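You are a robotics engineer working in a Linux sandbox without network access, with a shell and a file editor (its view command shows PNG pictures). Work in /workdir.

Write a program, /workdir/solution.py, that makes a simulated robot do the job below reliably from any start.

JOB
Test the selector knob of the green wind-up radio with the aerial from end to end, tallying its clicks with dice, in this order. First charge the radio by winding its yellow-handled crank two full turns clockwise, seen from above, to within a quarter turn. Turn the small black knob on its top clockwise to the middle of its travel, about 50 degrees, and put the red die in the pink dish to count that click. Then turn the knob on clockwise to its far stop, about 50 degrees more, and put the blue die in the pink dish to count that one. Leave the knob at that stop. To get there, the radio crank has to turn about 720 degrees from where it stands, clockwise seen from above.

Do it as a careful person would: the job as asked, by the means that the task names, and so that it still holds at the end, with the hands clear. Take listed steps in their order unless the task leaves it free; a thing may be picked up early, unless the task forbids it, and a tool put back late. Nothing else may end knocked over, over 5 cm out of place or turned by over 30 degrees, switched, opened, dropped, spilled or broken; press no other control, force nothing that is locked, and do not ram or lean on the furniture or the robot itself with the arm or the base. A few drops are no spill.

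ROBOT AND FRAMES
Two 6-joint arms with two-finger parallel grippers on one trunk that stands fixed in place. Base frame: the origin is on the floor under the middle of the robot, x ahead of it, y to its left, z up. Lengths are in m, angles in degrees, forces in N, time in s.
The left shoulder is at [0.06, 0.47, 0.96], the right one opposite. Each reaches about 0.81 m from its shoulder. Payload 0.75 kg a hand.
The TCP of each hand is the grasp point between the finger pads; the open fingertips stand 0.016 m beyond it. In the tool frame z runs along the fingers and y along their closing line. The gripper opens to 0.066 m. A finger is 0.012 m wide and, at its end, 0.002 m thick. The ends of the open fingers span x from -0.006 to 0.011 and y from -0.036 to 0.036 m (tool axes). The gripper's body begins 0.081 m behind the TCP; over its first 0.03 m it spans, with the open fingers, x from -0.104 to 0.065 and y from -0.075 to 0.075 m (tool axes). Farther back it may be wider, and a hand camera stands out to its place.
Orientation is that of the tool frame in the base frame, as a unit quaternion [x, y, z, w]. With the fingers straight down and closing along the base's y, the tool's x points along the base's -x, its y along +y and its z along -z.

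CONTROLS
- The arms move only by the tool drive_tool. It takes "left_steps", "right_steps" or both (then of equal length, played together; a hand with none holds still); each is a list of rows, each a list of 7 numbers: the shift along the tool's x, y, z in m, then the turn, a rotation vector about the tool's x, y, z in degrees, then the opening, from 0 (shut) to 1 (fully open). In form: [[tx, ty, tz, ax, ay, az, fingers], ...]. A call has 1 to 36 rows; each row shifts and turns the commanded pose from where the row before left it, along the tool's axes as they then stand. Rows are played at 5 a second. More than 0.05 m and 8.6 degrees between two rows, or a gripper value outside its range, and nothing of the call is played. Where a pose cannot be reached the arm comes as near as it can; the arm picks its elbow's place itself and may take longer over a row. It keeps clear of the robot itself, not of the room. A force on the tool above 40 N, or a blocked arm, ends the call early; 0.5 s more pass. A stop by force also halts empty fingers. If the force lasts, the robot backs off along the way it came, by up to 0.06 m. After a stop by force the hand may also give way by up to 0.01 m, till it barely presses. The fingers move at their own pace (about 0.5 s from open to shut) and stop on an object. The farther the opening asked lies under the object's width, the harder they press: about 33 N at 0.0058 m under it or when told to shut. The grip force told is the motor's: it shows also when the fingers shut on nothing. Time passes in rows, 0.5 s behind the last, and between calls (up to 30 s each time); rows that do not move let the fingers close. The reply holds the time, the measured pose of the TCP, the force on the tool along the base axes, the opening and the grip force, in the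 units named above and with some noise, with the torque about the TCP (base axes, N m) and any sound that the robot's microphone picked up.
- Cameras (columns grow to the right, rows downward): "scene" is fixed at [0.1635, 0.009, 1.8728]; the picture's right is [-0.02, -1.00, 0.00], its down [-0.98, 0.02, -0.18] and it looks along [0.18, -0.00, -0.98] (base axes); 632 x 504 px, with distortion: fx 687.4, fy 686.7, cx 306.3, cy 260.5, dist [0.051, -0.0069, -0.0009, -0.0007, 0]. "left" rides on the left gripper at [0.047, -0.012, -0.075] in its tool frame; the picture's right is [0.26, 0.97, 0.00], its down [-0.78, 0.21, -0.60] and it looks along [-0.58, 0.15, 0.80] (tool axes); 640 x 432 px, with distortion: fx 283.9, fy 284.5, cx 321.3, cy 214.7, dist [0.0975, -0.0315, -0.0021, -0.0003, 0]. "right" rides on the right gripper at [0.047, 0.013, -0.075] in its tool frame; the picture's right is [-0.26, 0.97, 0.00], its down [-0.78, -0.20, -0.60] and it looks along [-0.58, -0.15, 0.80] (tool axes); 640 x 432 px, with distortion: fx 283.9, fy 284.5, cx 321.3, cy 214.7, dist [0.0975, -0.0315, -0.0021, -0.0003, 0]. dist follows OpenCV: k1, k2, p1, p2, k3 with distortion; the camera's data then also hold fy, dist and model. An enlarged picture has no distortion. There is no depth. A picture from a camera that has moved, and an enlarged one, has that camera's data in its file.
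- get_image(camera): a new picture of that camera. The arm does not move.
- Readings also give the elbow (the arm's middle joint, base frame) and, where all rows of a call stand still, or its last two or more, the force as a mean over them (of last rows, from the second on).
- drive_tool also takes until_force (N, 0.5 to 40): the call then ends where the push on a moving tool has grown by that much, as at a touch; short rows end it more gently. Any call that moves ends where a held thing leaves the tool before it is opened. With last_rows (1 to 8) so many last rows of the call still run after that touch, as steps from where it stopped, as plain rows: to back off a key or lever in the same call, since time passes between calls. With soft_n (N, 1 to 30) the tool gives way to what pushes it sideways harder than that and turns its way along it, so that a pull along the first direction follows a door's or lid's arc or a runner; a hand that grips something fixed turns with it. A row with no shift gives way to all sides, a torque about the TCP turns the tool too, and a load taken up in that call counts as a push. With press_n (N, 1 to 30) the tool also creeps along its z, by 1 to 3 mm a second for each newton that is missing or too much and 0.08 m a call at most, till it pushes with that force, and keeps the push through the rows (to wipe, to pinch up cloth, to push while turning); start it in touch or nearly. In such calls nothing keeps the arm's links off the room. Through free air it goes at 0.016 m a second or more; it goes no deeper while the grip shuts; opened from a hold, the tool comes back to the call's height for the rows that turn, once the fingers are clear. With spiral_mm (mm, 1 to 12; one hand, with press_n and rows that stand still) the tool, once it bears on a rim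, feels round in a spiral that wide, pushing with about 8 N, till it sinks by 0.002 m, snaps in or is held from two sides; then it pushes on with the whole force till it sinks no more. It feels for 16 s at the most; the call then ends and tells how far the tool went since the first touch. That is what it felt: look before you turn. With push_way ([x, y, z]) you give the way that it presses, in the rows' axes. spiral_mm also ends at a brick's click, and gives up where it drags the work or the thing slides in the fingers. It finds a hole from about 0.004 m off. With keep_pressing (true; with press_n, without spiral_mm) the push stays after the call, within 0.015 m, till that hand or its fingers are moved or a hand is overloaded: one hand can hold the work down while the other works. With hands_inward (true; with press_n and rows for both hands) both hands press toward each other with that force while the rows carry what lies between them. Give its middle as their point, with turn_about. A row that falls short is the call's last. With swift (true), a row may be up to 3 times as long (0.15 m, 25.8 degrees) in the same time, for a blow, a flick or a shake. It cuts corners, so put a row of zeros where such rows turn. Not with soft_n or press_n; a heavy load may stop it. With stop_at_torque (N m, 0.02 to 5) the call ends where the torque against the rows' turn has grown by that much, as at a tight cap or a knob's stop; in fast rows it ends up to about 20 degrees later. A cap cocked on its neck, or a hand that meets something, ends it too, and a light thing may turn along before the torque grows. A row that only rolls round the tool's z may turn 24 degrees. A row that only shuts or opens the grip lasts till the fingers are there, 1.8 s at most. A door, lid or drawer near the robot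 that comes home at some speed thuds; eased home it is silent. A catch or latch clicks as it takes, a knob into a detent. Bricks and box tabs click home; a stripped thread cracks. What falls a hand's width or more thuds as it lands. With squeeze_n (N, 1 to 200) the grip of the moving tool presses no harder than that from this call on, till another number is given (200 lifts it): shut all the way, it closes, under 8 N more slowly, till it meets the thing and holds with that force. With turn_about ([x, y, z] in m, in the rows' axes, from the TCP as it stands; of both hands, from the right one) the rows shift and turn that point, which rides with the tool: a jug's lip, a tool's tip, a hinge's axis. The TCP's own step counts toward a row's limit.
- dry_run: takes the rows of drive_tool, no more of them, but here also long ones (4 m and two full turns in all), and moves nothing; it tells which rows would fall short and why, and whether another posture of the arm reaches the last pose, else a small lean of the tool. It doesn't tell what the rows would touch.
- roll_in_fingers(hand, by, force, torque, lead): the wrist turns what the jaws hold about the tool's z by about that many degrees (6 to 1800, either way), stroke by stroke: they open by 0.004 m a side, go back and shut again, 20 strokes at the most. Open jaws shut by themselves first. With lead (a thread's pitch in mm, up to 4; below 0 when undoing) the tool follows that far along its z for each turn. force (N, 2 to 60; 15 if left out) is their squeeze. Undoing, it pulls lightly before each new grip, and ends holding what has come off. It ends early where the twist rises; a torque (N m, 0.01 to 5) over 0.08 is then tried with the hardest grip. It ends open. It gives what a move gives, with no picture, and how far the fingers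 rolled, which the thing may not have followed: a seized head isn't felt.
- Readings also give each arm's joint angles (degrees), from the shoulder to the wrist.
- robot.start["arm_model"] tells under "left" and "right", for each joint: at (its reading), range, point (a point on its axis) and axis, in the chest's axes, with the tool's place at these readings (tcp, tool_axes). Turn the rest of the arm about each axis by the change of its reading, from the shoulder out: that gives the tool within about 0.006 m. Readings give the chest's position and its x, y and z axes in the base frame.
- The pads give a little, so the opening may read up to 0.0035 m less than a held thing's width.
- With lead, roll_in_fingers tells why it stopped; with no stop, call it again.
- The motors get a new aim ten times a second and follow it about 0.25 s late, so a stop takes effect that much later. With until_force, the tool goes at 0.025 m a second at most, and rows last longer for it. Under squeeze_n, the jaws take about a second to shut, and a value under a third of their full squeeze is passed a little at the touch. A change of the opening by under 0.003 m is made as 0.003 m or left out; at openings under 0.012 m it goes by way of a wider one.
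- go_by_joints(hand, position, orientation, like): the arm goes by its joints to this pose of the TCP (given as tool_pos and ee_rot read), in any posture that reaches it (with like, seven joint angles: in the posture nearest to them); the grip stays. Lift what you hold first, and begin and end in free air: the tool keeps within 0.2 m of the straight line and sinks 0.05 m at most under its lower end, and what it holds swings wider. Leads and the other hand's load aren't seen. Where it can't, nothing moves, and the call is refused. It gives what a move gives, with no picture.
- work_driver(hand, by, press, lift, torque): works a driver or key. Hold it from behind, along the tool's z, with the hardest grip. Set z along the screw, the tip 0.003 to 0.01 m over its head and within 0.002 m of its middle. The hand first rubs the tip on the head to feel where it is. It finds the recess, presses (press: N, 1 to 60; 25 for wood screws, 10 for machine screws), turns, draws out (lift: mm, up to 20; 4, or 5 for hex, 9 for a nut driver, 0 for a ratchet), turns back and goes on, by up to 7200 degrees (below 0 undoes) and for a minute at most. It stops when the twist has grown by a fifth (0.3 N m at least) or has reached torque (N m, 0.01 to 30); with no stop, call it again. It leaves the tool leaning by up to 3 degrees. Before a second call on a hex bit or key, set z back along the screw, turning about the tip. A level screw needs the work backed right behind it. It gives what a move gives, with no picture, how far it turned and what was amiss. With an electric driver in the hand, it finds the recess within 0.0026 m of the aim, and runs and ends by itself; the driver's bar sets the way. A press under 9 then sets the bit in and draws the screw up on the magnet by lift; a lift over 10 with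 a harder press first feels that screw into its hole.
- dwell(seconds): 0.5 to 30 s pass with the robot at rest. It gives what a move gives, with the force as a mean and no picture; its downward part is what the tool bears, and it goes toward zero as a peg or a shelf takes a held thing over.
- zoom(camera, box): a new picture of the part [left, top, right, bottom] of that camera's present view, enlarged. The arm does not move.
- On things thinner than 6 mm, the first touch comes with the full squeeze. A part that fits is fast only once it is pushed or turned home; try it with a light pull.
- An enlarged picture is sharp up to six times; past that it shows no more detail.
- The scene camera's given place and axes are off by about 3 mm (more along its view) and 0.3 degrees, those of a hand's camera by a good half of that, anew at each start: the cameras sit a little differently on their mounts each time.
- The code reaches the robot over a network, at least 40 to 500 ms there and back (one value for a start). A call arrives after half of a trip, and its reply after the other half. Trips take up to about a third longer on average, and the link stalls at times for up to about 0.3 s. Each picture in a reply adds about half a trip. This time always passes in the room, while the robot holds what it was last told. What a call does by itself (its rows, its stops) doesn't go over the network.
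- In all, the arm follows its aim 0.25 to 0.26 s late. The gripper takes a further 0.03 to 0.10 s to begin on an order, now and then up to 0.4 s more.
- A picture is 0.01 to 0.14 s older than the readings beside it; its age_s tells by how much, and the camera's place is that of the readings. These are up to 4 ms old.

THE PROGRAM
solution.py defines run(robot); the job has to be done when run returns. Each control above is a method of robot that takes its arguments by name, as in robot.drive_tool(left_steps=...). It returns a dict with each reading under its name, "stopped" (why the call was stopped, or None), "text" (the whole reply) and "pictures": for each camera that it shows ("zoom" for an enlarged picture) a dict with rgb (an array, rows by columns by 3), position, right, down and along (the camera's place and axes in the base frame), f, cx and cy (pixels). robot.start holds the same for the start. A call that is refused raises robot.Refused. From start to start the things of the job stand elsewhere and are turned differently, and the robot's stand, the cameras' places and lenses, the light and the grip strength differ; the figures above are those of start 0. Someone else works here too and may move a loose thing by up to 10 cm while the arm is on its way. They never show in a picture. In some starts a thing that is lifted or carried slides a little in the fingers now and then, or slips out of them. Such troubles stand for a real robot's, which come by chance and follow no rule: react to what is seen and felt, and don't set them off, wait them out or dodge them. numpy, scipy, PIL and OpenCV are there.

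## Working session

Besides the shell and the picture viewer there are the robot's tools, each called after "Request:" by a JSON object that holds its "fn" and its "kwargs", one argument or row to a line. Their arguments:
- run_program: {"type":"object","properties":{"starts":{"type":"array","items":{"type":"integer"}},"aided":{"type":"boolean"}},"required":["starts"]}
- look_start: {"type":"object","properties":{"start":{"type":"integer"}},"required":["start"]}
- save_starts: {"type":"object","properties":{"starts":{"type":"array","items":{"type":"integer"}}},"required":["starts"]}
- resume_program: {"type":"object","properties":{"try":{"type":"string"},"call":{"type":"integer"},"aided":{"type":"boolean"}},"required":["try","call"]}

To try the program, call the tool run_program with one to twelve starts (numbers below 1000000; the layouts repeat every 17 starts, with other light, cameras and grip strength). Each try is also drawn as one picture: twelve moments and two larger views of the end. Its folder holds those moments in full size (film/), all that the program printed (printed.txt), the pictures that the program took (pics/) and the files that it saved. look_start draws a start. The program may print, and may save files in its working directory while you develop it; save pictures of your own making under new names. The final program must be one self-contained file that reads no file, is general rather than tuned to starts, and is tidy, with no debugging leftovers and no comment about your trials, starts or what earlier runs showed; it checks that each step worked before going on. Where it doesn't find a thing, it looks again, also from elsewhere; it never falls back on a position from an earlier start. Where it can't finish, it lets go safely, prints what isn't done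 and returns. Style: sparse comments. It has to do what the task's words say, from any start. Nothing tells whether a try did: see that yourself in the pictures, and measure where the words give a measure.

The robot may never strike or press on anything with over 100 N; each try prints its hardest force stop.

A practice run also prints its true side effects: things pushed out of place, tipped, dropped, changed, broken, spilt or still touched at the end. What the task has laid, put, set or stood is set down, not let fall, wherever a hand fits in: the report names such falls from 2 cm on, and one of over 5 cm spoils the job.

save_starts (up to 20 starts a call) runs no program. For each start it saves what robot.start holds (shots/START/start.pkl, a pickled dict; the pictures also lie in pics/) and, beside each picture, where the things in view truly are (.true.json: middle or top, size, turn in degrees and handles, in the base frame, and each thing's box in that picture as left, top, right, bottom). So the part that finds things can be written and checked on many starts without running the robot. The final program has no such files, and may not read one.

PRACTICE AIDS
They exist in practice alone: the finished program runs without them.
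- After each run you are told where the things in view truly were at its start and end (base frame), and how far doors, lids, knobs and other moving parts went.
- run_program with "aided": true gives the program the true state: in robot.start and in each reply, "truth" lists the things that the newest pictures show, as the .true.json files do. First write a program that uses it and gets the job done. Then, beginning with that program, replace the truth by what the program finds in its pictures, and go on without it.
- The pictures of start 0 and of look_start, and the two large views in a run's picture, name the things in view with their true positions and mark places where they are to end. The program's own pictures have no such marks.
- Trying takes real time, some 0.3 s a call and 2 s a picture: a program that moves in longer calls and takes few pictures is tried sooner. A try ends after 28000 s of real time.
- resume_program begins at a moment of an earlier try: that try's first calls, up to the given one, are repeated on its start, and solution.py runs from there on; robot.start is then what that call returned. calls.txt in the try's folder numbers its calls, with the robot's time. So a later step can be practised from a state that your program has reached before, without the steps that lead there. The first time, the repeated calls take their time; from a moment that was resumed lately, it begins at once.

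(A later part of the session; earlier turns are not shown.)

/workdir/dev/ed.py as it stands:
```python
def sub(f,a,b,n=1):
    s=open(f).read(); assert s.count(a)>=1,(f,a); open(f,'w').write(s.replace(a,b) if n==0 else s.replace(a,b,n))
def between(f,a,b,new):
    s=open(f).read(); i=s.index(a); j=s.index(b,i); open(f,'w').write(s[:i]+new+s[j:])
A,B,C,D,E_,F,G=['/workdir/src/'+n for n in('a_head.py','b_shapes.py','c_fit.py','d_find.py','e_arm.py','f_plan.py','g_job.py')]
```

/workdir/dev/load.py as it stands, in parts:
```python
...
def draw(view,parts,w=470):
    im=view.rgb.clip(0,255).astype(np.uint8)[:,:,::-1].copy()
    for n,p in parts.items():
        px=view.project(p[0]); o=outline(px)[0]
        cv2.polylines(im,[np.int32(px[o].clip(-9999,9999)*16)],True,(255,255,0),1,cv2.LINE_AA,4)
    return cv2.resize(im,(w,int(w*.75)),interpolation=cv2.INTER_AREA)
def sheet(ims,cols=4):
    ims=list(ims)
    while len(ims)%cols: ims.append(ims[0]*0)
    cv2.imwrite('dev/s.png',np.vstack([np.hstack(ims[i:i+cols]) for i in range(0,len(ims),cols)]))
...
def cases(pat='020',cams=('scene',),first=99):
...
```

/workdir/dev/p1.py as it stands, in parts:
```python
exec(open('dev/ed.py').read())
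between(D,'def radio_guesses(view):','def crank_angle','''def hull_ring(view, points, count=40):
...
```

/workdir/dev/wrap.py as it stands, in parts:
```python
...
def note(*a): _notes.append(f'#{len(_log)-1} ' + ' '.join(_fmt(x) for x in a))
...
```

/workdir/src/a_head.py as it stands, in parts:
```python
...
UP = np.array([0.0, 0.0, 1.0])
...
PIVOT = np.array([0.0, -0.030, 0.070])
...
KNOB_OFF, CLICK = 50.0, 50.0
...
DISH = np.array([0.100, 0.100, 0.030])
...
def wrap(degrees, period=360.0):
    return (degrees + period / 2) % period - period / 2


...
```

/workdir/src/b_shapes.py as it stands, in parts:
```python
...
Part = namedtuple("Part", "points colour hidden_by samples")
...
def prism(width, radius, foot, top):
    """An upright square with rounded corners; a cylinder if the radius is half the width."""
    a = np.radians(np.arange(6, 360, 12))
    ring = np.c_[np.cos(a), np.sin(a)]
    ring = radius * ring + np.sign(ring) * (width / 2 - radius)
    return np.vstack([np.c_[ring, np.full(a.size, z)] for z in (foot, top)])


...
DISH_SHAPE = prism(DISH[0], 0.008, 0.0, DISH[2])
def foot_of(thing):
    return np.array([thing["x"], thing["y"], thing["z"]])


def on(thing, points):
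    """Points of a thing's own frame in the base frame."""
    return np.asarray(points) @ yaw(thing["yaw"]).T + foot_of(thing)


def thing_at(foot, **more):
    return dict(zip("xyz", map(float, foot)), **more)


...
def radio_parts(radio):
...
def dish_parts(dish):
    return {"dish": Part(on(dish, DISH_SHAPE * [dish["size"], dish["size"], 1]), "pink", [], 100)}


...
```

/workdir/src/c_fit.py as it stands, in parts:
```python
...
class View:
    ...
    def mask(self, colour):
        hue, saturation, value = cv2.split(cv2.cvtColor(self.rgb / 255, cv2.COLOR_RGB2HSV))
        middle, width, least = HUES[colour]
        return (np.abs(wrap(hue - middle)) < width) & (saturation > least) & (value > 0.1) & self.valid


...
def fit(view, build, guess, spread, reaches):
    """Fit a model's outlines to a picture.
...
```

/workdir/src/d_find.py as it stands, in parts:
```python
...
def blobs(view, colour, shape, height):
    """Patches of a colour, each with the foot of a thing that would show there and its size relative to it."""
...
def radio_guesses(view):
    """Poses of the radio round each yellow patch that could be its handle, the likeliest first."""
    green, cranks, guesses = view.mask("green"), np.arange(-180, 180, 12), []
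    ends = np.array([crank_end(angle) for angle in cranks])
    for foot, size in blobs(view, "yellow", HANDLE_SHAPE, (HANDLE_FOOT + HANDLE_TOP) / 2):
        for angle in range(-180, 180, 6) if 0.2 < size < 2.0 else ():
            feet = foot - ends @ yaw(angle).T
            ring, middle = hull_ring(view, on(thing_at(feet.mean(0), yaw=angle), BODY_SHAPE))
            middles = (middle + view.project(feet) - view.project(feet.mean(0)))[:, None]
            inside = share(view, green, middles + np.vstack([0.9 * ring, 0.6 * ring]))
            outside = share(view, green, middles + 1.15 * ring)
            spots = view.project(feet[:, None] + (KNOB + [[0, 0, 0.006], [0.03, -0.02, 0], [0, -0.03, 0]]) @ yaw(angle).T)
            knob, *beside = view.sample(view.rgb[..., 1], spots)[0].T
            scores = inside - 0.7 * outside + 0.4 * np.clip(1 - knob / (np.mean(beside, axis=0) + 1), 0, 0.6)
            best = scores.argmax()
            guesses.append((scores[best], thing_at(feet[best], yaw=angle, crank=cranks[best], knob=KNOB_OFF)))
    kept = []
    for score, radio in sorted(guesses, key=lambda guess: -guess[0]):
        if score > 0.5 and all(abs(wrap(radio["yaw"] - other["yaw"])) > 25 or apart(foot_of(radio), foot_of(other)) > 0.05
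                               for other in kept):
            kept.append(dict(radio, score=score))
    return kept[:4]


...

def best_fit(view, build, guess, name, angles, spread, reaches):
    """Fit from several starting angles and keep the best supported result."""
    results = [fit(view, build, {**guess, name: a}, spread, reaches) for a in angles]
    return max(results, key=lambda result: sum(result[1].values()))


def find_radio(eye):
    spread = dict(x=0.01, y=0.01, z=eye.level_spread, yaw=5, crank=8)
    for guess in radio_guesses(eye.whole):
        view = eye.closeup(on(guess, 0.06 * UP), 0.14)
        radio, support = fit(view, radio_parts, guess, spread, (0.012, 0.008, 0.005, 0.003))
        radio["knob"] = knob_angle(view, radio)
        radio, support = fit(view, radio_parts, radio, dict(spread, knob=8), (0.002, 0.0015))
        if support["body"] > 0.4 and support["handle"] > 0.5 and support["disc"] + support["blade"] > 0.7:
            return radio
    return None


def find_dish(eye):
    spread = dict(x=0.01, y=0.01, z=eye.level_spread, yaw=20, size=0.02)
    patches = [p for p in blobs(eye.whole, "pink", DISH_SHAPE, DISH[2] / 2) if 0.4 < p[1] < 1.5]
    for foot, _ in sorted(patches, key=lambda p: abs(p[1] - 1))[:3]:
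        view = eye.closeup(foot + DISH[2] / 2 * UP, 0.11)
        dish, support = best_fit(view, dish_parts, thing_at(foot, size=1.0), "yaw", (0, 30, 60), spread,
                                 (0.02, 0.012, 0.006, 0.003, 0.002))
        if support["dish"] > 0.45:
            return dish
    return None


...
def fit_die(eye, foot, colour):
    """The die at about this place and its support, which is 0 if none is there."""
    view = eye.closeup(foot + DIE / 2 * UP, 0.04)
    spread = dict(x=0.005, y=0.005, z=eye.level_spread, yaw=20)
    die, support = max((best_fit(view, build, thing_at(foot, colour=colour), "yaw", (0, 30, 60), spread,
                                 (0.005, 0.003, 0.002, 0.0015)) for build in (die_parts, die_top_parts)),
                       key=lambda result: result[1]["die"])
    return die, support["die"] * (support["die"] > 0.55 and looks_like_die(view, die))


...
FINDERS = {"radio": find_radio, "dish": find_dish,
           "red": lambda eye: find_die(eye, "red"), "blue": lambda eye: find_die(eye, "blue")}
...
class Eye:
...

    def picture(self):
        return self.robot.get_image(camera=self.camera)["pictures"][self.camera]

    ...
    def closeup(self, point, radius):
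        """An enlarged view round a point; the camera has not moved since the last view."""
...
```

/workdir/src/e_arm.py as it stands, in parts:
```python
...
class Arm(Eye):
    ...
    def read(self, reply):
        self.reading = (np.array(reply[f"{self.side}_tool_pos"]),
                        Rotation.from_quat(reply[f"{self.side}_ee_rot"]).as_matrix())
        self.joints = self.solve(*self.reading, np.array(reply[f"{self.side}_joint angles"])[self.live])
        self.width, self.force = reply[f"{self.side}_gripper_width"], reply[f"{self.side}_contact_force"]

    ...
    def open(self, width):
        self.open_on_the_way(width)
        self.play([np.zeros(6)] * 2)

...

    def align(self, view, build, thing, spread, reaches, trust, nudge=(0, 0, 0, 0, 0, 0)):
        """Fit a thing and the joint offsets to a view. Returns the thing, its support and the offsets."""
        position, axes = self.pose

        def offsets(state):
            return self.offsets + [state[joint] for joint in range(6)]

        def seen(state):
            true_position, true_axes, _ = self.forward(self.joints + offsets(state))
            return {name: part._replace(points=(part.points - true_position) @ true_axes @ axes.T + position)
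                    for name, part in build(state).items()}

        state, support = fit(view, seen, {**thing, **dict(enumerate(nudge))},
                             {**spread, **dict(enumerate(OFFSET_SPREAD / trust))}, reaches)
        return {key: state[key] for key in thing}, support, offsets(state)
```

View /workdir/dev/s.png

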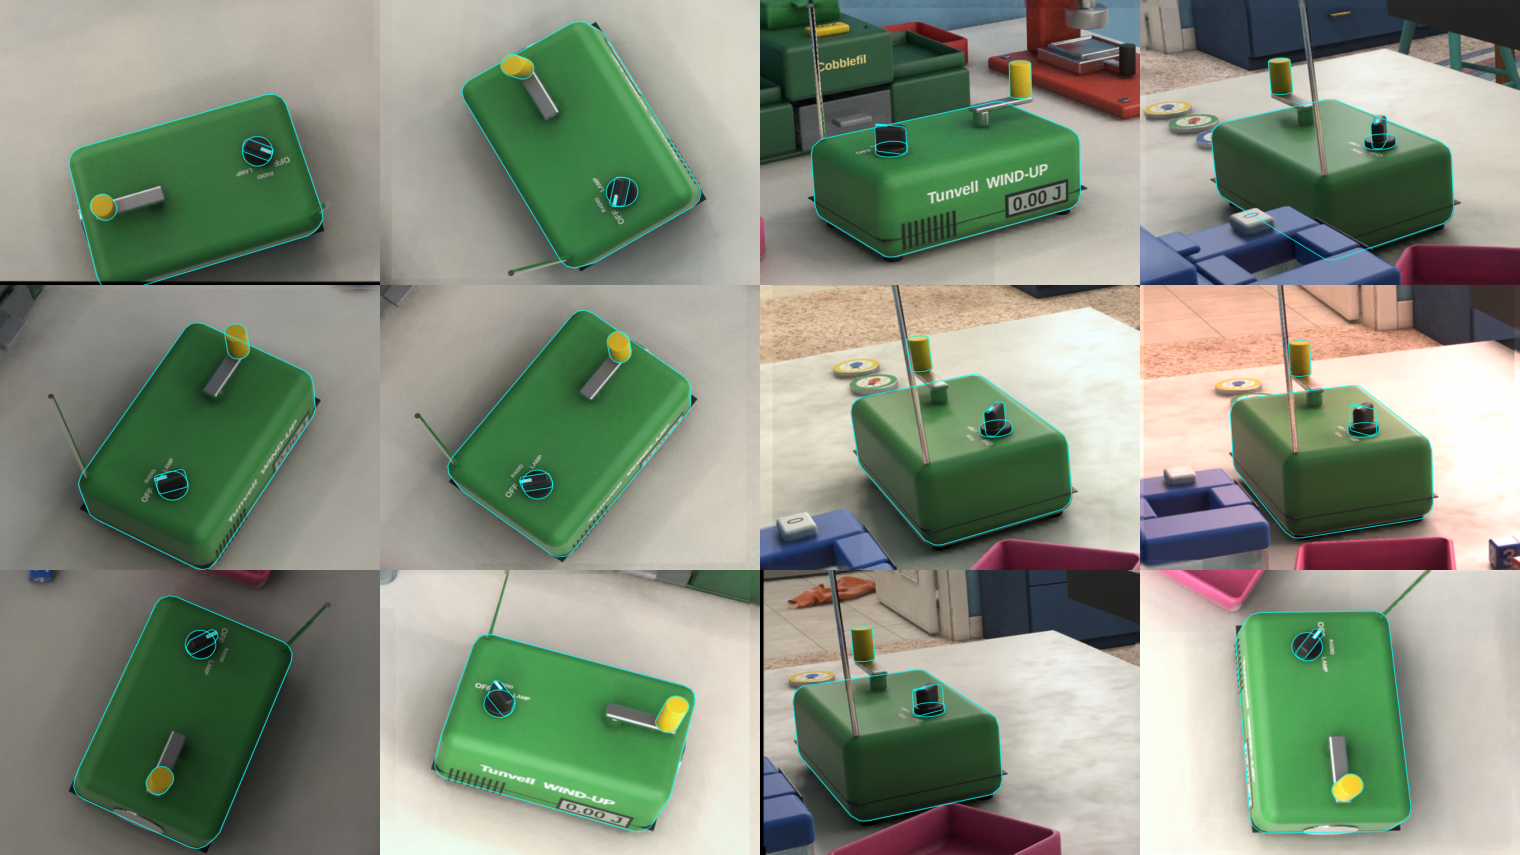

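```bash
cd /workdir && cat > dev/p2.py <<'EOF'
exec(open('dev/ed.py').read())
sub(D,'kept.append(dict(radio, score=score))\n    return kept[:4]','kept.append(radio)\n    return kept[:3]')
between(D,'def find_radio(eye):','def find_dish','''def find_radio(eye):
    spread = dict(x=0.01, y=0.01, z=eye.level_spread, yaw=5, crank=8)
    for guess in radio_guesses(eye.whole):
        view = eye.closeup(on(guess, 0.06 * UP), 0.14)
        radio, _ = eye.fit(view, radio_parts, guess, spread, (0.012, 0.008, 0.005, 0.003))
        radio, support = best_fit(eye, view, radio_parts, radio, "knob", KNOB_OFF - CLICK * np.arange(3),
                                  dict(spread, knob=8), (0.003, 0.002, 0.0015))
        note("radio", support)
        if support["body"] > 0.42 and support["handle"] > 0.4 and support["disc"] + support["blade"] > 0.5:
            return radio
    return None


''')
sub(D,'def best_fit(view, build,','def best_fit(eye, view, build,')
sub(D,'results = [fit(view, build','results = [eye.fit(view, build')
sub(D,'best_fit(view, dish_parts','best_fit(eye, view, dish_parts')
sub(D,'best_fit(view, build, thing_at(foot, colour','best_fit(eye, view, build, thing_at(foot, colour')
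sub(D,'''    def picture(self):''','''    def fit(self, view, build, guess, spread, reaches):
        return fit(view, build, guess, spread, reaches)

    def picture(self):''')
EOF
python3 dev/p2.py; sed -i '1a def note(*a): NOTES.append(a)\nNOTES=[]' dev/load.py
cat > dev/ta.py <<'EOF'
exec(open('dev/load.py').read())
I=lambda v:' '.join(f'{x:3.0f}' for x in v)
for name,eye,T,T0 in cases(sys.argv[1],tuple(sys.argv[2].split(',')),int(sys.argv[3])):
    g=lambda n:[t for t in T0 if t['name']==n]; out=name.ljust(11); NOTES.clear()
    if 'r' in sys.argv[4]:
        r=find_radio(eye)
        out+=' radio '+('NONE'.ljust(22) if r is None else f"{I((on(r,PIVOT)-g('radio crank')[0]['pivot'])*1000)} {r['yaw']:3.0f} {r['crank']:3.0f} {r['knob']:2.0f}")
        out+=' '.join('['+I([v*100 for v in n[1].values()])+']' for n in NOTES)
    if 'd' in sys.argv[4]:
      for nm,ts in [('dish',g('sweet dish')),('red',g('number die')[:1]),('blue',g('number die')[-1:])]:
        th=FINDERS[nm](eye); t=ts[0]
        out+=f' |{nm} '+('NONE'.ljust(15) if th is None else f"{I(((foot_of(th)-[*t['centre'][:2],.75])*1000))} {wrap(th['yaw']-t['yaw'],90):3.0f}")
    print(out)
EOF
python3 dev/ta.py 020 scene 1 rd; python3 dev/ta.py 016 left,right 0 r; python3 - <<'EOF'
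exec(open('dev/load.py').read())
I=lambda v:' '.join(f'{x:3.0f}' for x in v)
ims=[]
for name,eye,T,T0 in cases('016',('left','right'),7):
    if name[4:6] not in('1#','2#'): continue
    NOTES.clear(); r=find_radio(eye); piv=[t for t in T0 if t['name']=='radio crank'][0]['pivot']
    print(name,None if r is None else I((on(r,PIVOT)-piv)*1000),' '.join('['+I([v*100 for v in n[1].values()])+']' for n in NOTES))
    G=radio_guesses(eye.whole); ims.append(draw(eye.whole,radio_parts(r or G[0]) if G else {},380))
sheet(ims,4)
EOF
```

```text
020/1#6s    radio  -1   7  -3   0 -90 52[ 79  82  90  50  93] |dish  -1   7  -0  -0 |red  -1   7  -0   1 |blue  -1   7  -0   0
020/16#6s   radio   3   1  -3  -0 -90 49[ 82  90 100  50  93] |dish   3   2  -0   0 |red   3   2  -0   0 |blue   3   3  -0   0
020/19#5s   radio   2   2   4  -0 -91 46[ 79  70  71  95  57] |dish  14  -1  -1   0 |red   8  -1  -0  -6 |blue   7   1  -0   0
020/2#5s    radio  -2 -15   1   0 -90 48[ 56  75  91  91  57] |dish -10 -16  -2   0 |red  -6 -16  -0   1 |blue  -8 -18   0   1
020/28#7s   radio   2   0  -2   0 -90 46[ 81 100  92  79  93] |dish   2   1  -0  -0 |red   1   1  -0   1 |blue   1   0  -0   1
020/35#5s   radio  -6  -3  -8   0 -89 47[ 74  92  90  67  93] |dish -10  -3  -0   0 |red  -8  -5  -0   0 |blue  -9  -4  -0   2
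020/36#6s   radio   1  -2   0   0 -90 47[ 62  68  87  91  64] |dish   1  -2  -1   0 |red   1   1   0  -0 |blue  -1  -0  -1   1
020/59#6s   radio   3   2  -4   0 -87 49[ 56  48  68  83  50] |dish   4   7  -2  -0 |red   6  11   1   0 |blue NONE           
020/61#6s   radio   0   5  -1  -0 -90 53[ 83  98  80  67 100] |dish   0   6  -0   1 |red   0   6  -0   0 |blue   0   5  -0   1
020/62#6s   radio  -1  -4   0  -0 -89 50[ 90  92  84  86  93] |dish  -1  -3  -0  -0 |red  -2  -3  -0   0 |blue  -2  -4  -0  -0
020/74#6s   radio   0  -2  -2   0 -89 48[ 53  80  71  75  21] |dish NONE            |red  -1  -1  -0   1 |blue  -2  -3  -1  -3
020/75#6s   radio  -1  -1  -3   0 -90 51[ 69  98  92  67  71] |dish  -2  -2  -0  -1 |red  -3  -3  -0   0 |blue  -2  -3  -0  -1
016/1#15l  11   2  -3 [ 67  70  54  14  43]
016/1#21l None [ 36  65  62  27  57] [  5  60   0   0   0] [ 10  52  25   0   7]
016/1#23l  -9 -11  -6 [ 26  33  57  38   0] [  7  29  33  45  50] [ 45  49  92  84  71]
016/1#41l None [ 42  18   0   0   0] [ 25  10  46  35   7] [ 15  25  36  25   0]
016/1#45l None [ 24  60  93  90  86] [ 37  68  16   0   0] [  8  55  57  30   0]
016/1#51l None [ 35  60  29  43  64] [  3  40  24  38  14] [ 24  65  33  27  10]
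016/1#53l None [  8  42  50  57  14] [ 18  54  14  33  43] [ 13  28  86  14   0]
016/2#13l -21  -1 -22 [ 22  65  92  82  79] [ 45  65  17  48  36]
016/2#18l None [ 22  60   7   0  57] [ 13  45  35  38   0] [ 15  28  79  95  86]
016/2#23l None [ 34  12   0   5  21] [  4  12  20  32   0] [  6  22  27   5  86]
016/2#28r None 
016/2#31r None [ 37  82  58  87 100] [ 35  85  69  73  93] [ 58  12   0  15  29]
016/2#37l None [  8  15   0  69  50] [  8  10  32  45  86] [  6  20   5  48  29]
016/2#42r None [ 41  50  62  53  86] [  8  78  50   0   0] [ 18  90   7  47  21]
```

View /workdir/dev/s.png

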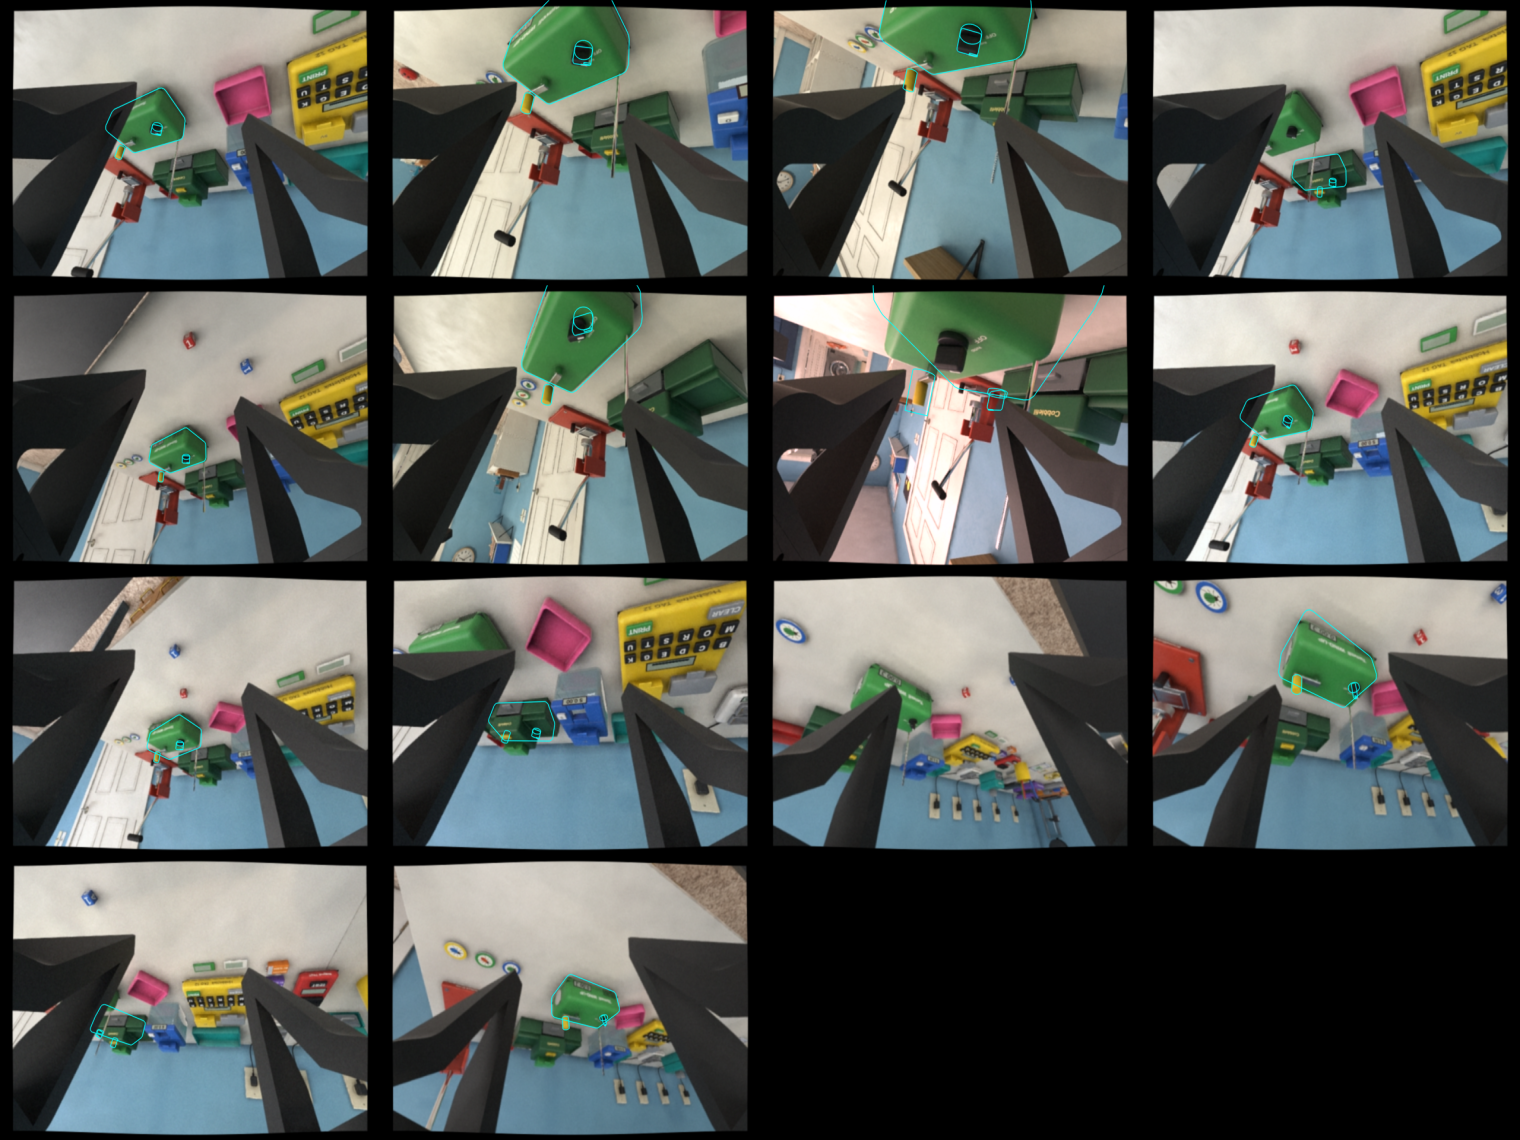

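```bash
cd /workdir && cat > dev/p3.py <<'EOF'
exec(open('dev/ed.py').read())
between(D,'def find_radio(eye):','def find_dish','''def find_radio(eye):
    spread = dict(x=0.015, y=0.015, z=0.003, yaw=6, crank=10, knob=8)
    for guess in radio_guesses(eye.whole):
        view = eye.closeup(on(guess, 0.06 * UP), 0.14)
        radio, support = best_fit(view, radio_parts, guess, "knob", KNOB_OFF - CLICK * np.arange(3), spread,
                                  (0.014, 0.01, 0.007, 0.005, 0.003, 0.002, 0.0015), eye.locate)
        note("radio", support)
        if support["body"] > 0.42 and support["handle"] > 0.4 and support["disc"] + support["blade"] > 0.5:
            return radio
    return None


''')
sub(D,'def best_fit(eye, view, build, guess, name, angles, spread, reaches):','def best_fit(view, build, guess, name, angles, spread, reaches, method=fit):')
sub(D,'results = [eye.fit(view, build','results = [method(view, build')
sub(D,'best_fit(eye, view,','best_fit(view,',0)
sub(D,'''    def fit(self, view, build, guess, spread, reaches):
        return fit(view, build, guess, spread, reaches)
''','''    def locate(self, *arguments):
        return fit(*arguments)
''')
sub(E_,'''    def align(self''','''    def locate(self, *arguments):
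        return self.align(*arguments, 2 if self.calibrated else 1)[:2]

    def align(self''')
EOF
python3 dev/p3.py; python3 dev/ta.py 020 scene 1 r;  python3 - <<'EOF'
exec(open('dev/load.py').read())
I=lambda v:' '.join(f'{x:3.0f}' for x in v)
for name,eye,T,T0 in cases('016',('left','right'),7):
    if name[4:6] not in('1#','2#'): continue
    NOTES.clear(); t0=time.time(); r=find_radio(eye); piv=[t for t in T0 if t['name']=='radio crank'][0]['pivot']
    print(name,None if r is None else I([*(on(r,PIVOT)-piv)*1000,r['yaw'],r['crank']]),' '.join('['+I([v*100 for v in n[1].values()])+']' for n in NOTES),round(time.time()-t0,1))
ims=[]
for name,eye,T,T0 in cases():
    if name[4:6] not in('74','2#','59','19'): continue
    P=[p for p in blobs(eye.whole, "pink", DISH_SHAPE, DISH[2] / 2) if p[1]>.1]; print(name,P)
    c=np.array([t for t in T0 if t['name']=='sweet dish'][0]['centre']); v=eye.closeup(c,.11)
    for a in (0,30,60):
        d,s=fit(v,dish_parts,thing_at(P[0][0],size=1.,yaw=a),dict(x=0.01, y=0.01, z=.002, yaw=20, size=0.02),(0.02, 0.012, 0.006, 0.003, 0.002)); print('   ',I((foot_of(d)-c)*1000),d['yaw'],s)
    ims+=[draw(v,dish_parts(d),380),cv2.resize(np.dstack([v.mask('pink')*np.uint8(255)]*3),(380,285))]
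sheet(ims,4)
EOF
```

```text
020/1#6s    radio  -0   7  -2   0 -90 51[ 76  82  95  50  93]
020/16#6s   radio   3   1  -3  -0 -90 49[ 81  92 100  50  93]
020/19#5s   radio   2   2   4  -0 -91 48[ 79  68  79 100  50]
020/2#5s    radio  -3 -15   1   1 -90 47[ 55  78  91  95  64]
020/28#7s   radio   2   1  -1  -0 -90 47[ 77 100 100  79  86]
020/35#5s   radio  -6  -3  -7   0 -89 47[ 74  92  85  67  93]
020/36#6s   radio   1  -3   0   0 -90 47[ 61  60  87  91  57]
020/59#6s   radio   4   8  -2  -0 -89 49[ 58  68  50  70   7]
020/61#6s   radio   0   5  -1  -0 -90 53[ 83  95  80  67  93]
020/62#6s   radio  -1  -4   0  -0 -89 50[ 90  95  89  86  93]
020/74#6s   radio   0  -1  -2  -0 -89 48[ 50  80  76  79  29]
020/75#6s   radio  -1  -1  -3   0 -90 51[ 72  98  96  67  79]
016/1#15l  15   1   0   2 -92 [ 87  85  93  91  86] 0.4
016/1#21l   3  -6   0   1 -91 [ 66  65  92  91  93] 0.2
016/1#23l   3  -9   3   0 -91 [ 22  35   7  29  64] [ 15  40  57  45  21] [ 87  53 100  84  93] 0.6
016/1#41l None [ 41  20   0  35   0] [ 21  10  21  30  21] [  2  28  15  15  64] 0.8
016/1#45l  15   0   1   2 -91 [ 80  62  92 100  86] 0.3
016/1#51l   9  -2   0   2 -93 [ 50  60  87  95  93] 0.2
016/1#53l None [  8  32   0  33  43] [ 20  48  14  24  36] [ 13  28  36  35  71] 0.6
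016/2#13l   2  -1   1  -1 -94 [ 65  68  86  78  86] 0.4
016/2#18l -42 -25   1  -6 -89 [ 14  50  39  59  86] [ 12  50   0  10  86] [ 84  52  85  95  86] 0.6
016/2#23l None [ 30   5   0  25  36] [  9  30  17  22  14] [  7  20  36  13  50] 0.9
016/2#28r None  0.0
016/2#31r   1  -6   0  -2 -88 [ 72  98  72  81  86] 0.2
016/2#37l None [  6   2  19  63  50] [  2   0  79   0  93] [ 34  42  18   0   0] 0.6
016/2#42r   2  -2   1  -0 -89 [ 93  90  92  90 100] 0.3
020/19#5s [(array([0.5889, 0.1046, 0.75  ]), 0.9667825197786032)]
     15  -1 -16 41.14606987520006 {'dish': np.float64(0.83)}
     15  -1 -16 41.126793671466984 {'dish': np.float64(0.8)}
     15  -1 -16 41.22136401898765 {'dish': np.float64(0.82)}
020/2#5s [(array([0.5694, 0.086 , 0.75  ]), 0.7312874300844677)]
     -7 -33 -15 1.3167548815792145 {'dish': np.float64(0.08)}
    -12 -17 -17 41.739607960119294 {'dish': np.float64(0.48)}
    -12 -10 -16 52.74034808874893 {'dish': np.float64(0.22)}
020/59#6s [(array([0.5363, 0.096 , 0.75  ]), 0.5045956567708647)]
      4   6 -17 -19.241324037603047 {'dish': np.float64(0.62)}
      3   4 -18 69.53023909122123 {'dish': np.float64(0.22)}
      2   3 -18 67.92576125017798 {'dish': np.float64(0.54)}
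020/74#6s [(array([0.5824, 0.1033, 0.75  ]), 0.9408341964774837)]
     -1  -2 -17 24.45549901798244 {'dish': np.float64(0.5656565656565656)}
      1  -1 -16 24.648454251829214 {'dish': np.float64(0.4444444444444444)}
      0  -1 -16 24.920295071177478 {'dish': np.float64(0.45454545454545453)}
```

View /workdir/dev/s.png

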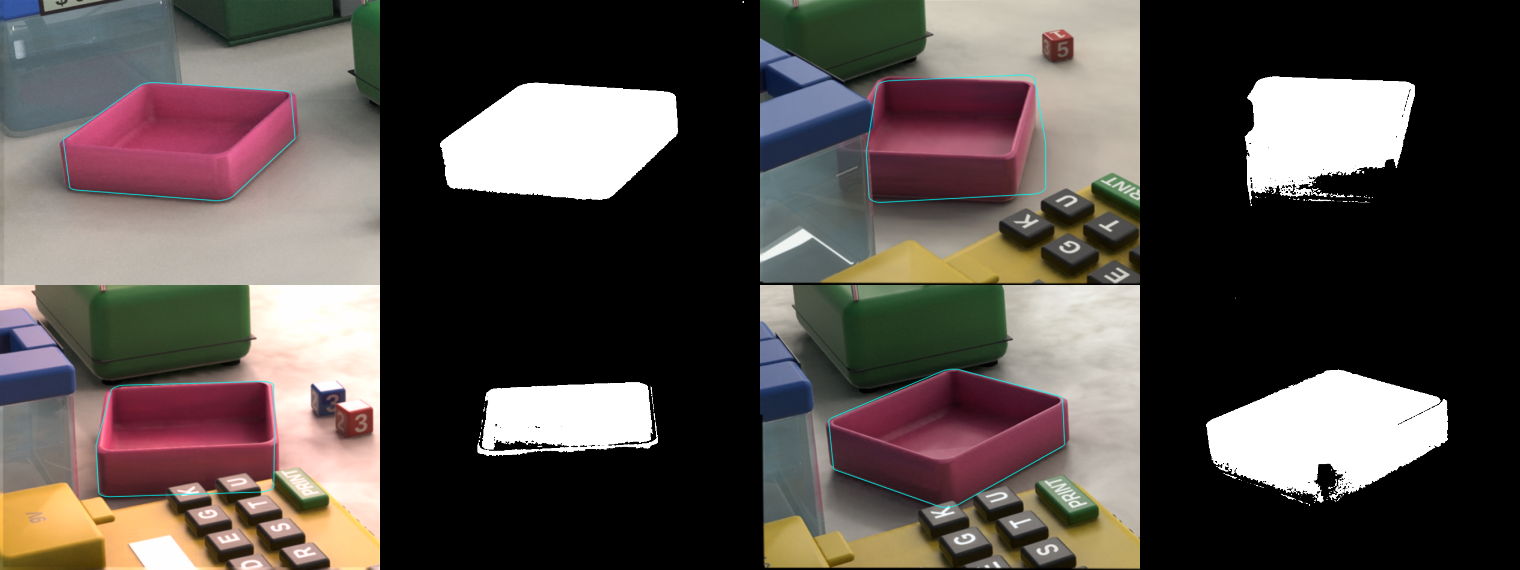

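```bash
cd /workdir && python3 - <<'EOF'
exec(open('dev/load.py').read())
R=[]
for name,eye,T,T0 in list(cases())+list(cases('020',('left',),1)):
    d=find_dish(eye)
    if not d: print(name,'none'); continue
    v=eye.closeup(foot_of(d)+.015*UP,.11)
    def build(s): return {'dish':Part(on(s,np.vstack([prism(s['wb'],s['rb'],0,0)[:30],prism(s['wt'],s['rt'],s['h'],s['h'])[:30]])),'pink',[],160)}
    s,sup=fit(v,build,dict(d,wb=.1,wt=.1,rb=.008,rt=.008,h=.03),dict(x=.005,y=.005,z=.001,yaw=3,wb=.004,wt=.004,rb=.004,rt=.004,h=.002),(.005,.003,.002,.0015,.001))
    print(name,' '.join(f"{k} {s[k]*1000:.1f}" for k in('wb','wt','rb','rt','h')),round(sup['dish'],2))
EOF
```

```text
020/1#6s wb 98.9 wt 100.0 rb 7.4 rt 8.0 h 27.9 0.89
020/16#6s wb 98.6 wt 99.8 rb 7.0 rt 8.0 h 29.7 0.96
020/19#5s wb 98.6 wt 100.2 rb 3.5 rt 5.7 h 29.1 0.91
020/2#5s wb 100.0 wt 101.3 rb 8.8 rt 8.7 h 28.6 0.61
020/28#7s wb 99.3 wt 100.0 rb 7.2 rt 8.1 h 26.7 0.96
020/35#5s wb 98.7 wt 99.3 rb 7.9 rt 8.0 h 26.5 0.92
020/36#6s wb 98.3 wt 100.6 rb 3.8 rt 7.7 h 28.7 0.89
020/59#6s wb 100.3 wt 99.9 rb 9.6 rt 9.5 h 27.6 0.79
020/61#6s wb 97.5 wt 100.2 rb 6.2 rt 8.1 h 28.5 0.97
020/62#6s wb 98.1 wt 99.8 rb 5.3 rt 7.3 h 28.2 0.96
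020/74#6s none
020/75#6s wb 96.5 wt 100.1 rb 6.2 rt 8.2 h 28.7 0.97
020/1#21l wb 100.0 wt 100.6 rb 7.5 rt 6.7 h 29.1 0.67
020/16#21l wb 100.0 wt 100.5 rb 6.6 rt 7.7 h 29.7 0.76
020/19#20l wb 97.0 wt 97.3 rb 7.5 rt 5.8 h 28.3 0.57
020/2#20l wb 97.4 wt 98.2 rb 8.0 rt 9.3 h 30.0 0.54
020/28#22l wb 100.4 wt 101.5 rb 6.7 rt 7.8 h 28.7 0.65
020/35#20l wb 99.7 wt 100.9 rb 9.4 rt 7.2 h 29.7 0.61
020/36#21l wb 97.6 wt 97.3 rb 5.9 rt 5.7 h 28.2 0.6
020/59#21l wb 100.3 wt 98.7 rb 7.7 rt 6.4 h 29.0 0.82
020/61#21l wb 96.0 wt 99.0 rb 5.8 rt 7.9 h 28.1 0.51
020/62#21l wb 101.3 wt 101.9 rb 7.3 rt 8.2 h 28.6 0.6
020/74#21l wb 98.9 wt 99.1 rb 7.8 rt 9.0 h 30.0 0.62
020/75#21l wb 100.9 wt 101.7 rb 7.4 rt 7.7 h 28.6 0.64
```

```bash
cd /workdir && for s in 14 1; do echo == $s; awk '/wound/{f=1} f' runs/016_start$s/notes.txt | grep -v -E ' (look|survey|die|dish|sight) ' | cut -c1-120 | head -60; done; grep -n -B12 -A3 FAILURE runs/016_start5/notes.txt | cut -c1-170
```

```text
== 14
#131 wound 723.6
#148 knob {bo:0.53 ha:0.00 di:1.00 bl:0.93 po:1.00} 52.5
#159 twist right 0 26 0 9.2
#160 TRUE [487.0 -186.0 -6.9 723.9 23.6]
#160     [0.9 0.2 -0.4] 8.9
#161 TRUE [486.0 -186.0 -7.6 723.9 50.7]
#161     [0.8 -0.9 -0.5] 8.9
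#168 knob {bo:0.43 ha:0.00 di:0.84 bl:1.00 po:0.93} -0.36
#175 pick left -30.0 24 0.04
#186 grip [1.9 0.6 1.8] 17.2
#189 place [0.0 0.0 0.0] -41.9 24 17.2
#191 down [-1.0 -0.1 2.3] 17.2
#195 counted {re:[2.9 1.1 4.0]}
#206 knob {bo:0.47 ha:0.00 di:0.89 bl:0.95 po:0.93} -0.07
#217 twist right 1 26 0 22.1
#218 TRUE [486.0 -185.0 -7.6 723.9 60.1]
#218     [-2.3 -1.9 1.6] 23.4
#219 TRUE [491.0 -183.0 -9.0 723.9 51.0]
#219     [-3.6 1.9 0.4] 13.5
#226 knob {bo:0.47 ha:0.00 di:0.95 bl:1.00 po:0.93} 0.38
#234 twist right 1 26 0 21.8
#235 TRUE [491.0 -183.0 -9.7 723.9 79.1]
#235     [2.3 2.1 0.1] 21.8
#236 TRUE [489.0 -183.0 -9.0 723.9 100.0]
#236     [0.5 1.7 0.0] 22.4
#243 knob {bo:0.43 ha:0.00 di:0.92 bl:1.00 po:0.86} -48.8
#249 pick left -53.0 16 0.04
#262 grip [-2.3 2.1 -2.9] 17.2
#265 place [-20.0 20.0 0.0] -42.0 16 17.2
#267 down [-0.7 2.7 -3.4] 17.2
#271 counted {re:[5.5 0.3 4.0] bl:[-19.4 -6.5 4.0]}
== 1
#147 wound 719.8
#164 knob {bo:0.30 ha:0.00 di:0.80 bl:0.93 po:0.93} 53.4
#175 twist right 0 34 4 9.5
#176 TRUE [486.0 -86.0 -5.6 724.5 25.5]
#176     [-3.3 -0.9 -0.5] 9.5
#177 TRUE [487.0 -86.0 -5.6 724.5 52.3]
#177     [-2.9 -1.2 -1.3] 9.2
#184 knob {bo:0.37 ha:0.00 di:0.94 bl:0.86 po:0.86} -1.7
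#192 pick left -99.9 16 0.04
#204 grip [0.1 -1.1 -0.6] 17.0
#207 place [20.0 0.0 0.0] -10.2 16 17.0
#209 down [-0.1 -0.7 -0.6] 17.0
#213 counted {re:[27.5 -3.4 4.0]}
#223 knob {bo:0.23 ha:0.00 di:1.00 bl:1.00 po:1.00} -2.2
#232 twist left 0 34 0 9.0
#233 TRUE [485.0 -84.0 -5.5 724.5 80.7]
#233     [-1.3 -1.1 -1.1] 9.0
#234 TRUE [482.0 -81.0 -9.7 724.5 100.0]
#234     [-1.3 0.8 -1.6] 9.5
#241 knob {bo:0.50 ha:0.00 di:0.91 bl:0.87 po:0.79} -50.9
#247 pick left 3.3 0 0.04
#257 grip [0.3 -0.3 -0.9] 17.0
#260 place [0.0 20.0 0.0] -10.2 0 17.0
#262 down [-1.0 0.6 -1.2] 17.0
#266 counted {re:[13.9 -1.0 4.0] bl:[-19.1 1.3 4.0]}
7-#24 press [0.3 -0.2 -0.0] [-7.3 5.6 13.4]
8-#25 press [-0.4 -0.9 -0.1] [4.4 -1.6 16.8]
9-#26 press [-2.1 -1.6 -0.1] [4.5 -5.4 23.4]
10-#29 look right {bo:0.72 ha:0.93 di:0.88 bl:0.76 po:0.86} [0.4 -0.7 0.5 -2.9 1.0 -1.0] (546 -105 753 y1.4 c-89.0 k50.9)
11-#31 sight right {bo:0.87 ha:0.93 di:1.00 bl:0.84 po:0.43} [0.9 -0.6 0.6 -4.3 1.0 -0.9] (546 -107 753 y3.1 c-90.8 k50.9)
12-#35 TRUE [550.0 -130.0 -0.0 91.8 0.0]
13-#35 stroke 91.9 2 29 [2.6 -2.7 -1.8] 11.0 [-5.3 -10.0 4.6] 0.54
14-#39 sight right {bo:0.70 ha:0.97 di:0.89 bl:0.75 po:0.93} [1.1 -0.6 0.7 -4.0 -0.2 -0.3] (549 -106 753 y2.9 c-183.4 k50.9)
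15-#41 sight right {bo:0.89 ha:0.90 di:0.90 bl:0.50 po:0.64} [0.8 -0.5 0.8 -3.7 0.5 0.0] (548 -105 753 y1.3 c-177.9 k50.9)
16-#48 TRUE [549.0 -130.0 -0.7 154.4 0.0]
17-#48 stroke 65.2 3 36 [0.5 -4.6 -3.5] 50.6 [-16.1 -14.9 7.3] 0.13
18-#52 sight right {bo:0.80 ha:1.00 di:0.88 bl:0.87 po:0.86} [1.1 -0.5 0.8 -3.5 -0.3 0.1] (549 -105 753 y1.2 c-243.8 k50.9)
19:#52 FAILURE there is no clear way to the crank
20-#67 survey {ra:(543 -102 752 y-0.6 c115.0 k51.3) di:(503 64 750 y-19.3) re:(387 135 750 y58.8) bl:(418 -60 750 y11.6)}
21-#67 hold [-10.0 52.0 70.0] -62.0 57
22-#71 look left {bo:0.75 ha:0.93 di:0.86 bl:0.77 po:0.50} [0.1 -1.6 2.4 1.6 -2.2 -4.2] (546 -106 752 y-0.3 c116.6 k51.2)
--
56-#162 stroke 31.0 0 29 [-1.9 -0.9 -0.5] 11.4 [-11.4 -10.4 6.5] -0.42
57-#166 sight right {bo:0.50 ha:0.90 di:0.00 bl:0.00 po:0.00} [1.4 -0.4 0.8 -4.6 -1.1 1.7] (546 -105 753 y-1.9 c-375.0 k52.2)
58-#168 sight right {bo:0.90 ha:0.97 di:1.00 bl:0.67 po:0.86} [1.4 -0.6 0.8 -4.3 -0.8 1.6] (547 -104 753 y-2.9 c-375.6 k52.2)
59-#175 TRUE [543.0 -133.0 -3.5 723.3 0.0]
60-#175 stroke 78.7 1 29 [-1.1 -0.7 0.1] 50.6 [-13.5 -12.2 9.3] 0.37
61-#179 sight right {bo:0.70 ha:0.85 di:0.00 bl:0.00 po:0.00} [1.4 -0.4 0.7 -4.7 -0.9 1.5] (545 -106 753 y-2.0 c-453.6 k52.2)
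62-#179 wound 723.9
63-#192 survey {ra:(538 -105 752 y-3.8 c-93.4 k50.8) di:(503 64 750 y-19.3) re:(387 135 750 y59.1) bl:(418 -60 750 y11.4)}
64-#195 look right {bo:0.77 ha:1.00 di:0.96 bl:0.80 po:0.86} [1.8 -0.7 0.9 -4.5 -0.0 1.7] (540 -105 752 y-2.6 c-92.8 k50.9)
65-#196 knob {bo:0.60 ha:0.00 di:0.80 bl:0.93 po:1.00} 51.6
66-#198 sight right {bo:0.47 ha:0.00 di:0.88 bl:0.94 po:0.79} [1.8 -0.6 1.0 -4.5 -0.1 1.8] (541 -103 752 y-2.3 c-92.8 k51.4)
67-#202 sight right {bo:0.17 ha:0.00 di:0.96 bl:0.94 po:0.79} [1.8 -0.5 1.1 -4.5 -0.2 1.8] (541 -103 752 y-2.3 c-92.8 k51.5)
68:#207 FAILURE the fingers did not close on the knob
69-#219 survey {ra:(538 -105 752 y-3.8 c-93.4 k50.7) di:(503 64 750 y-19.4) re:(387 135 750 y58.9) bl:(418 -60 750 y11.5)}
70-#222 look right {bo:0.80 ha:0.95 di:0.96 bl:0.87 po:0.79} [1.9 -0.8 1.0 -4.7 -0.1 2.0] (540 -104 752 y-2.6 c-92.7 k50.9)
71-#223 knob {bo:0.57 ha:0.00 di:0.84 bl:0.87 po:1.00} 53.1
```

```bash
cd /workdir && grep -h -E 'TRUE|stroke|press' runs/016_start14/notes.txt | cut -c1-110 | head -26; python3 - <<'EOF'
exec(open('dev/load.py').read())
ims=[]
for run,a,b in (('016_start5',197,208),('016_start14',208,220)):
    L=pickle.load(open(f'runs/{run}/log.pkl','rb'))
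    for i in range(a,b):
        n,k,r=L[i]
        if n=='drive_tool':
            print(i,len(k['right_steps']),np.round(np.array(r['right_tool_pos'])*1000,1),r['right_gripper_width'],r['right_contact_force'],r['right_ft_torque'],list(r['pictures']))
        if n=='get_image': ims.append(cv2.resize(r['pictures']['right']['rgb'][:300,120:520,::-1],(380,285)))
sheet(ims,4)
EOF
```

```text
#1 TRUE [500.0 -180.0 -0.0 0.0 0.0]
#24 press [-0.6 -0.1 -0.4] [-2.8 0.5 12.4]
#25 press [-1.3 1.1 -0.5] [10.2 -9.3 16.6]
#26 press [-2.3 1.4 -1.0] [7.9 -8.2 21.5]
#36 TRUE [500.0 -180.0 -0.0 81.8 0.0]
#36 stroke 82.0 2 22 [-0.4 1.6 0.3] 11.2 [-11.8 -10.3 8.5] 1.2
#47 TRUE [497.0 -181.0 -1.4 151.3 0.0]
#47 stroke 75.8 3 36 [-1.4 -1.7 -0.6] 50.5 [-10.3 -10.9 11.5] 0.04
#58 TRUE [499.0 -181.0 -0.8 152.2 0.0]
#59 TRUE [497.0 -182.0 -1.5 250.0 0.0]
#59 stroke 104.4 0 29 [0.3 0.9 1.1] 11.6 [-9.1 -7.2 8.5] 1.7
#70 TRUE [492.0 -183.0 -4.1 348.4 0.0]
#70 stroke 100.4 1 22 [-0.2 -4.3 -1.7] 50.5 [-8.3 -11.0 6.7] 0.13
#81 TRUE [490.0 -184.0 -4.9 435.9 0.0]
#81 stroke 89.4 2 22 [0.6 0.3 1.4] 11.6 [-4.7 -6.0 5.5] 1.1
#92 TRUE [491.0 -184.0 -4.9 509.1 0.0]
#92 stroke 75.6 3 29 [1.6 -1.0 -0.1] 50.5 [-6.6 -8.3 7.5] 1.4
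#103 TRUE [489.0 -185.0 -5.6 605.6 0.0]
#103 stroke 101.1 0 29 [-1.6 1.1 2.0] 11.6 [-6.8 -7.6 6.7] 0.76
#114 TRUE [484.0 -186.0 -8.3 703.3 0.0]
#114 stroke 100.3 1 22 [0.6 -3.1 0.7] 50.5 [-8.6 -9.9 10.9] 1.1
#126 TRUE [486.0 -186.0 -7.6 702.3 0.0]
#127 TRUE [486.0 -186.0 -7.6 723.6 0.0]
#127 stroke 20.4 2 22 [2.6 1.3 2.5] 11.6 [19.1 7.8 0.8] 0.70
#160 TRUE [487.0 -186.0 -6.9 723.9 23.6]
#161 TRUE [486.0 -186.0 -7.6 723.9 50.7]
197 9 [527.5 -74.1 870.8] 0.028 [-13.9, -12.0, 3.0] [-0.34, 0.34, 0.12] []
199 4 [531.9 -67.4 865.8] 0.028 [-15.5, -12.0, 3.0] [-0.32, 0.36, 0.15] []
200 5 [538.8 -61.7 847.7] 0.028 [-16.7, -11.9, 3.6] [-0.28, 0.37, 0.09] []
201 3 [539.  -62.6 848. ] 0.028 [-16.7, -13.9, 0.5] [0.3, -0.29, -0.14] []
203 3 [540.2 -60.2 850.5] 0.028 [-6.6, -5.8, 3.4] [-0.28, 0.25, 0.08] []
204 3 [541.4 -58.6 851.4] 0.028 [11.3, 8.4, 1.1] [-0.25, 0.44, 0.08] []
205 3 [537.3 -61.5 845.3] 0.028 [12.7, 9.7, -2.0] [0.16, -0.18, -0.07] []
206 3 [538.3 -62.  845.2] 0.028 [5.2, 2.8, -4.0] [-0.05, 0.22, 0.03] []
207 4 [538.5 -61.7 845.4] 0.0216 [1.7, -0.2, 0.1] [0.2, -0.17, -0.05] []
209 4 [ 485.4 -112.1  868. ] 0.0389 [4.0, 0.3, 6.1] [-0.17, 0.38, 0.13] []
210 5 [ 488.6 -104.6  848.9] 0.0389 [-15.1, -9.4, 3.2] [-0.2, 0.32, 0.23] []
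211 3 [ 489.9 -102.7  848.8] 0.0389 [13.6, 7.4, -1.3] [-0.04, 0.36, 0.15] []
213 3 [ 483.9 -104.9  844.4] 0.0389 [13.1, 9.7, -4.8] [0.17, -0.36, -0.18] []
214 3 [ 490.  -105.5  848.8] 0.0389 [11.3, 7.0, -4.2] [-0.16, 0.27, 0.17] []
215 3 [ 486.6 -102.9  848.5] 0.0389 [1.0, 0.0, -6.9] [0.13, -0.38, -0.16] []
216 3 [ 485.5 -103.9  848.3] 0.0389 [-3.0, -1.0, -7.0] [0.19, -0.39, -0.21] []
217 4 [ 486.1 -104.   851. ] 0.0221 [-9.2, -3.7, -2.7] [0.29, -0.49, -0.29] []
218 13 [ 482.1 -106.3  849.8] 0.0234 [11.6, 6.7, 3.2] [-0.22, 0.43, 0.18] []
219 12 [ 478.6 -101.4  847.3] 0.0135 [-15.1, -13.1, 3.1] [0.35, -0.14, -0.05] []
```

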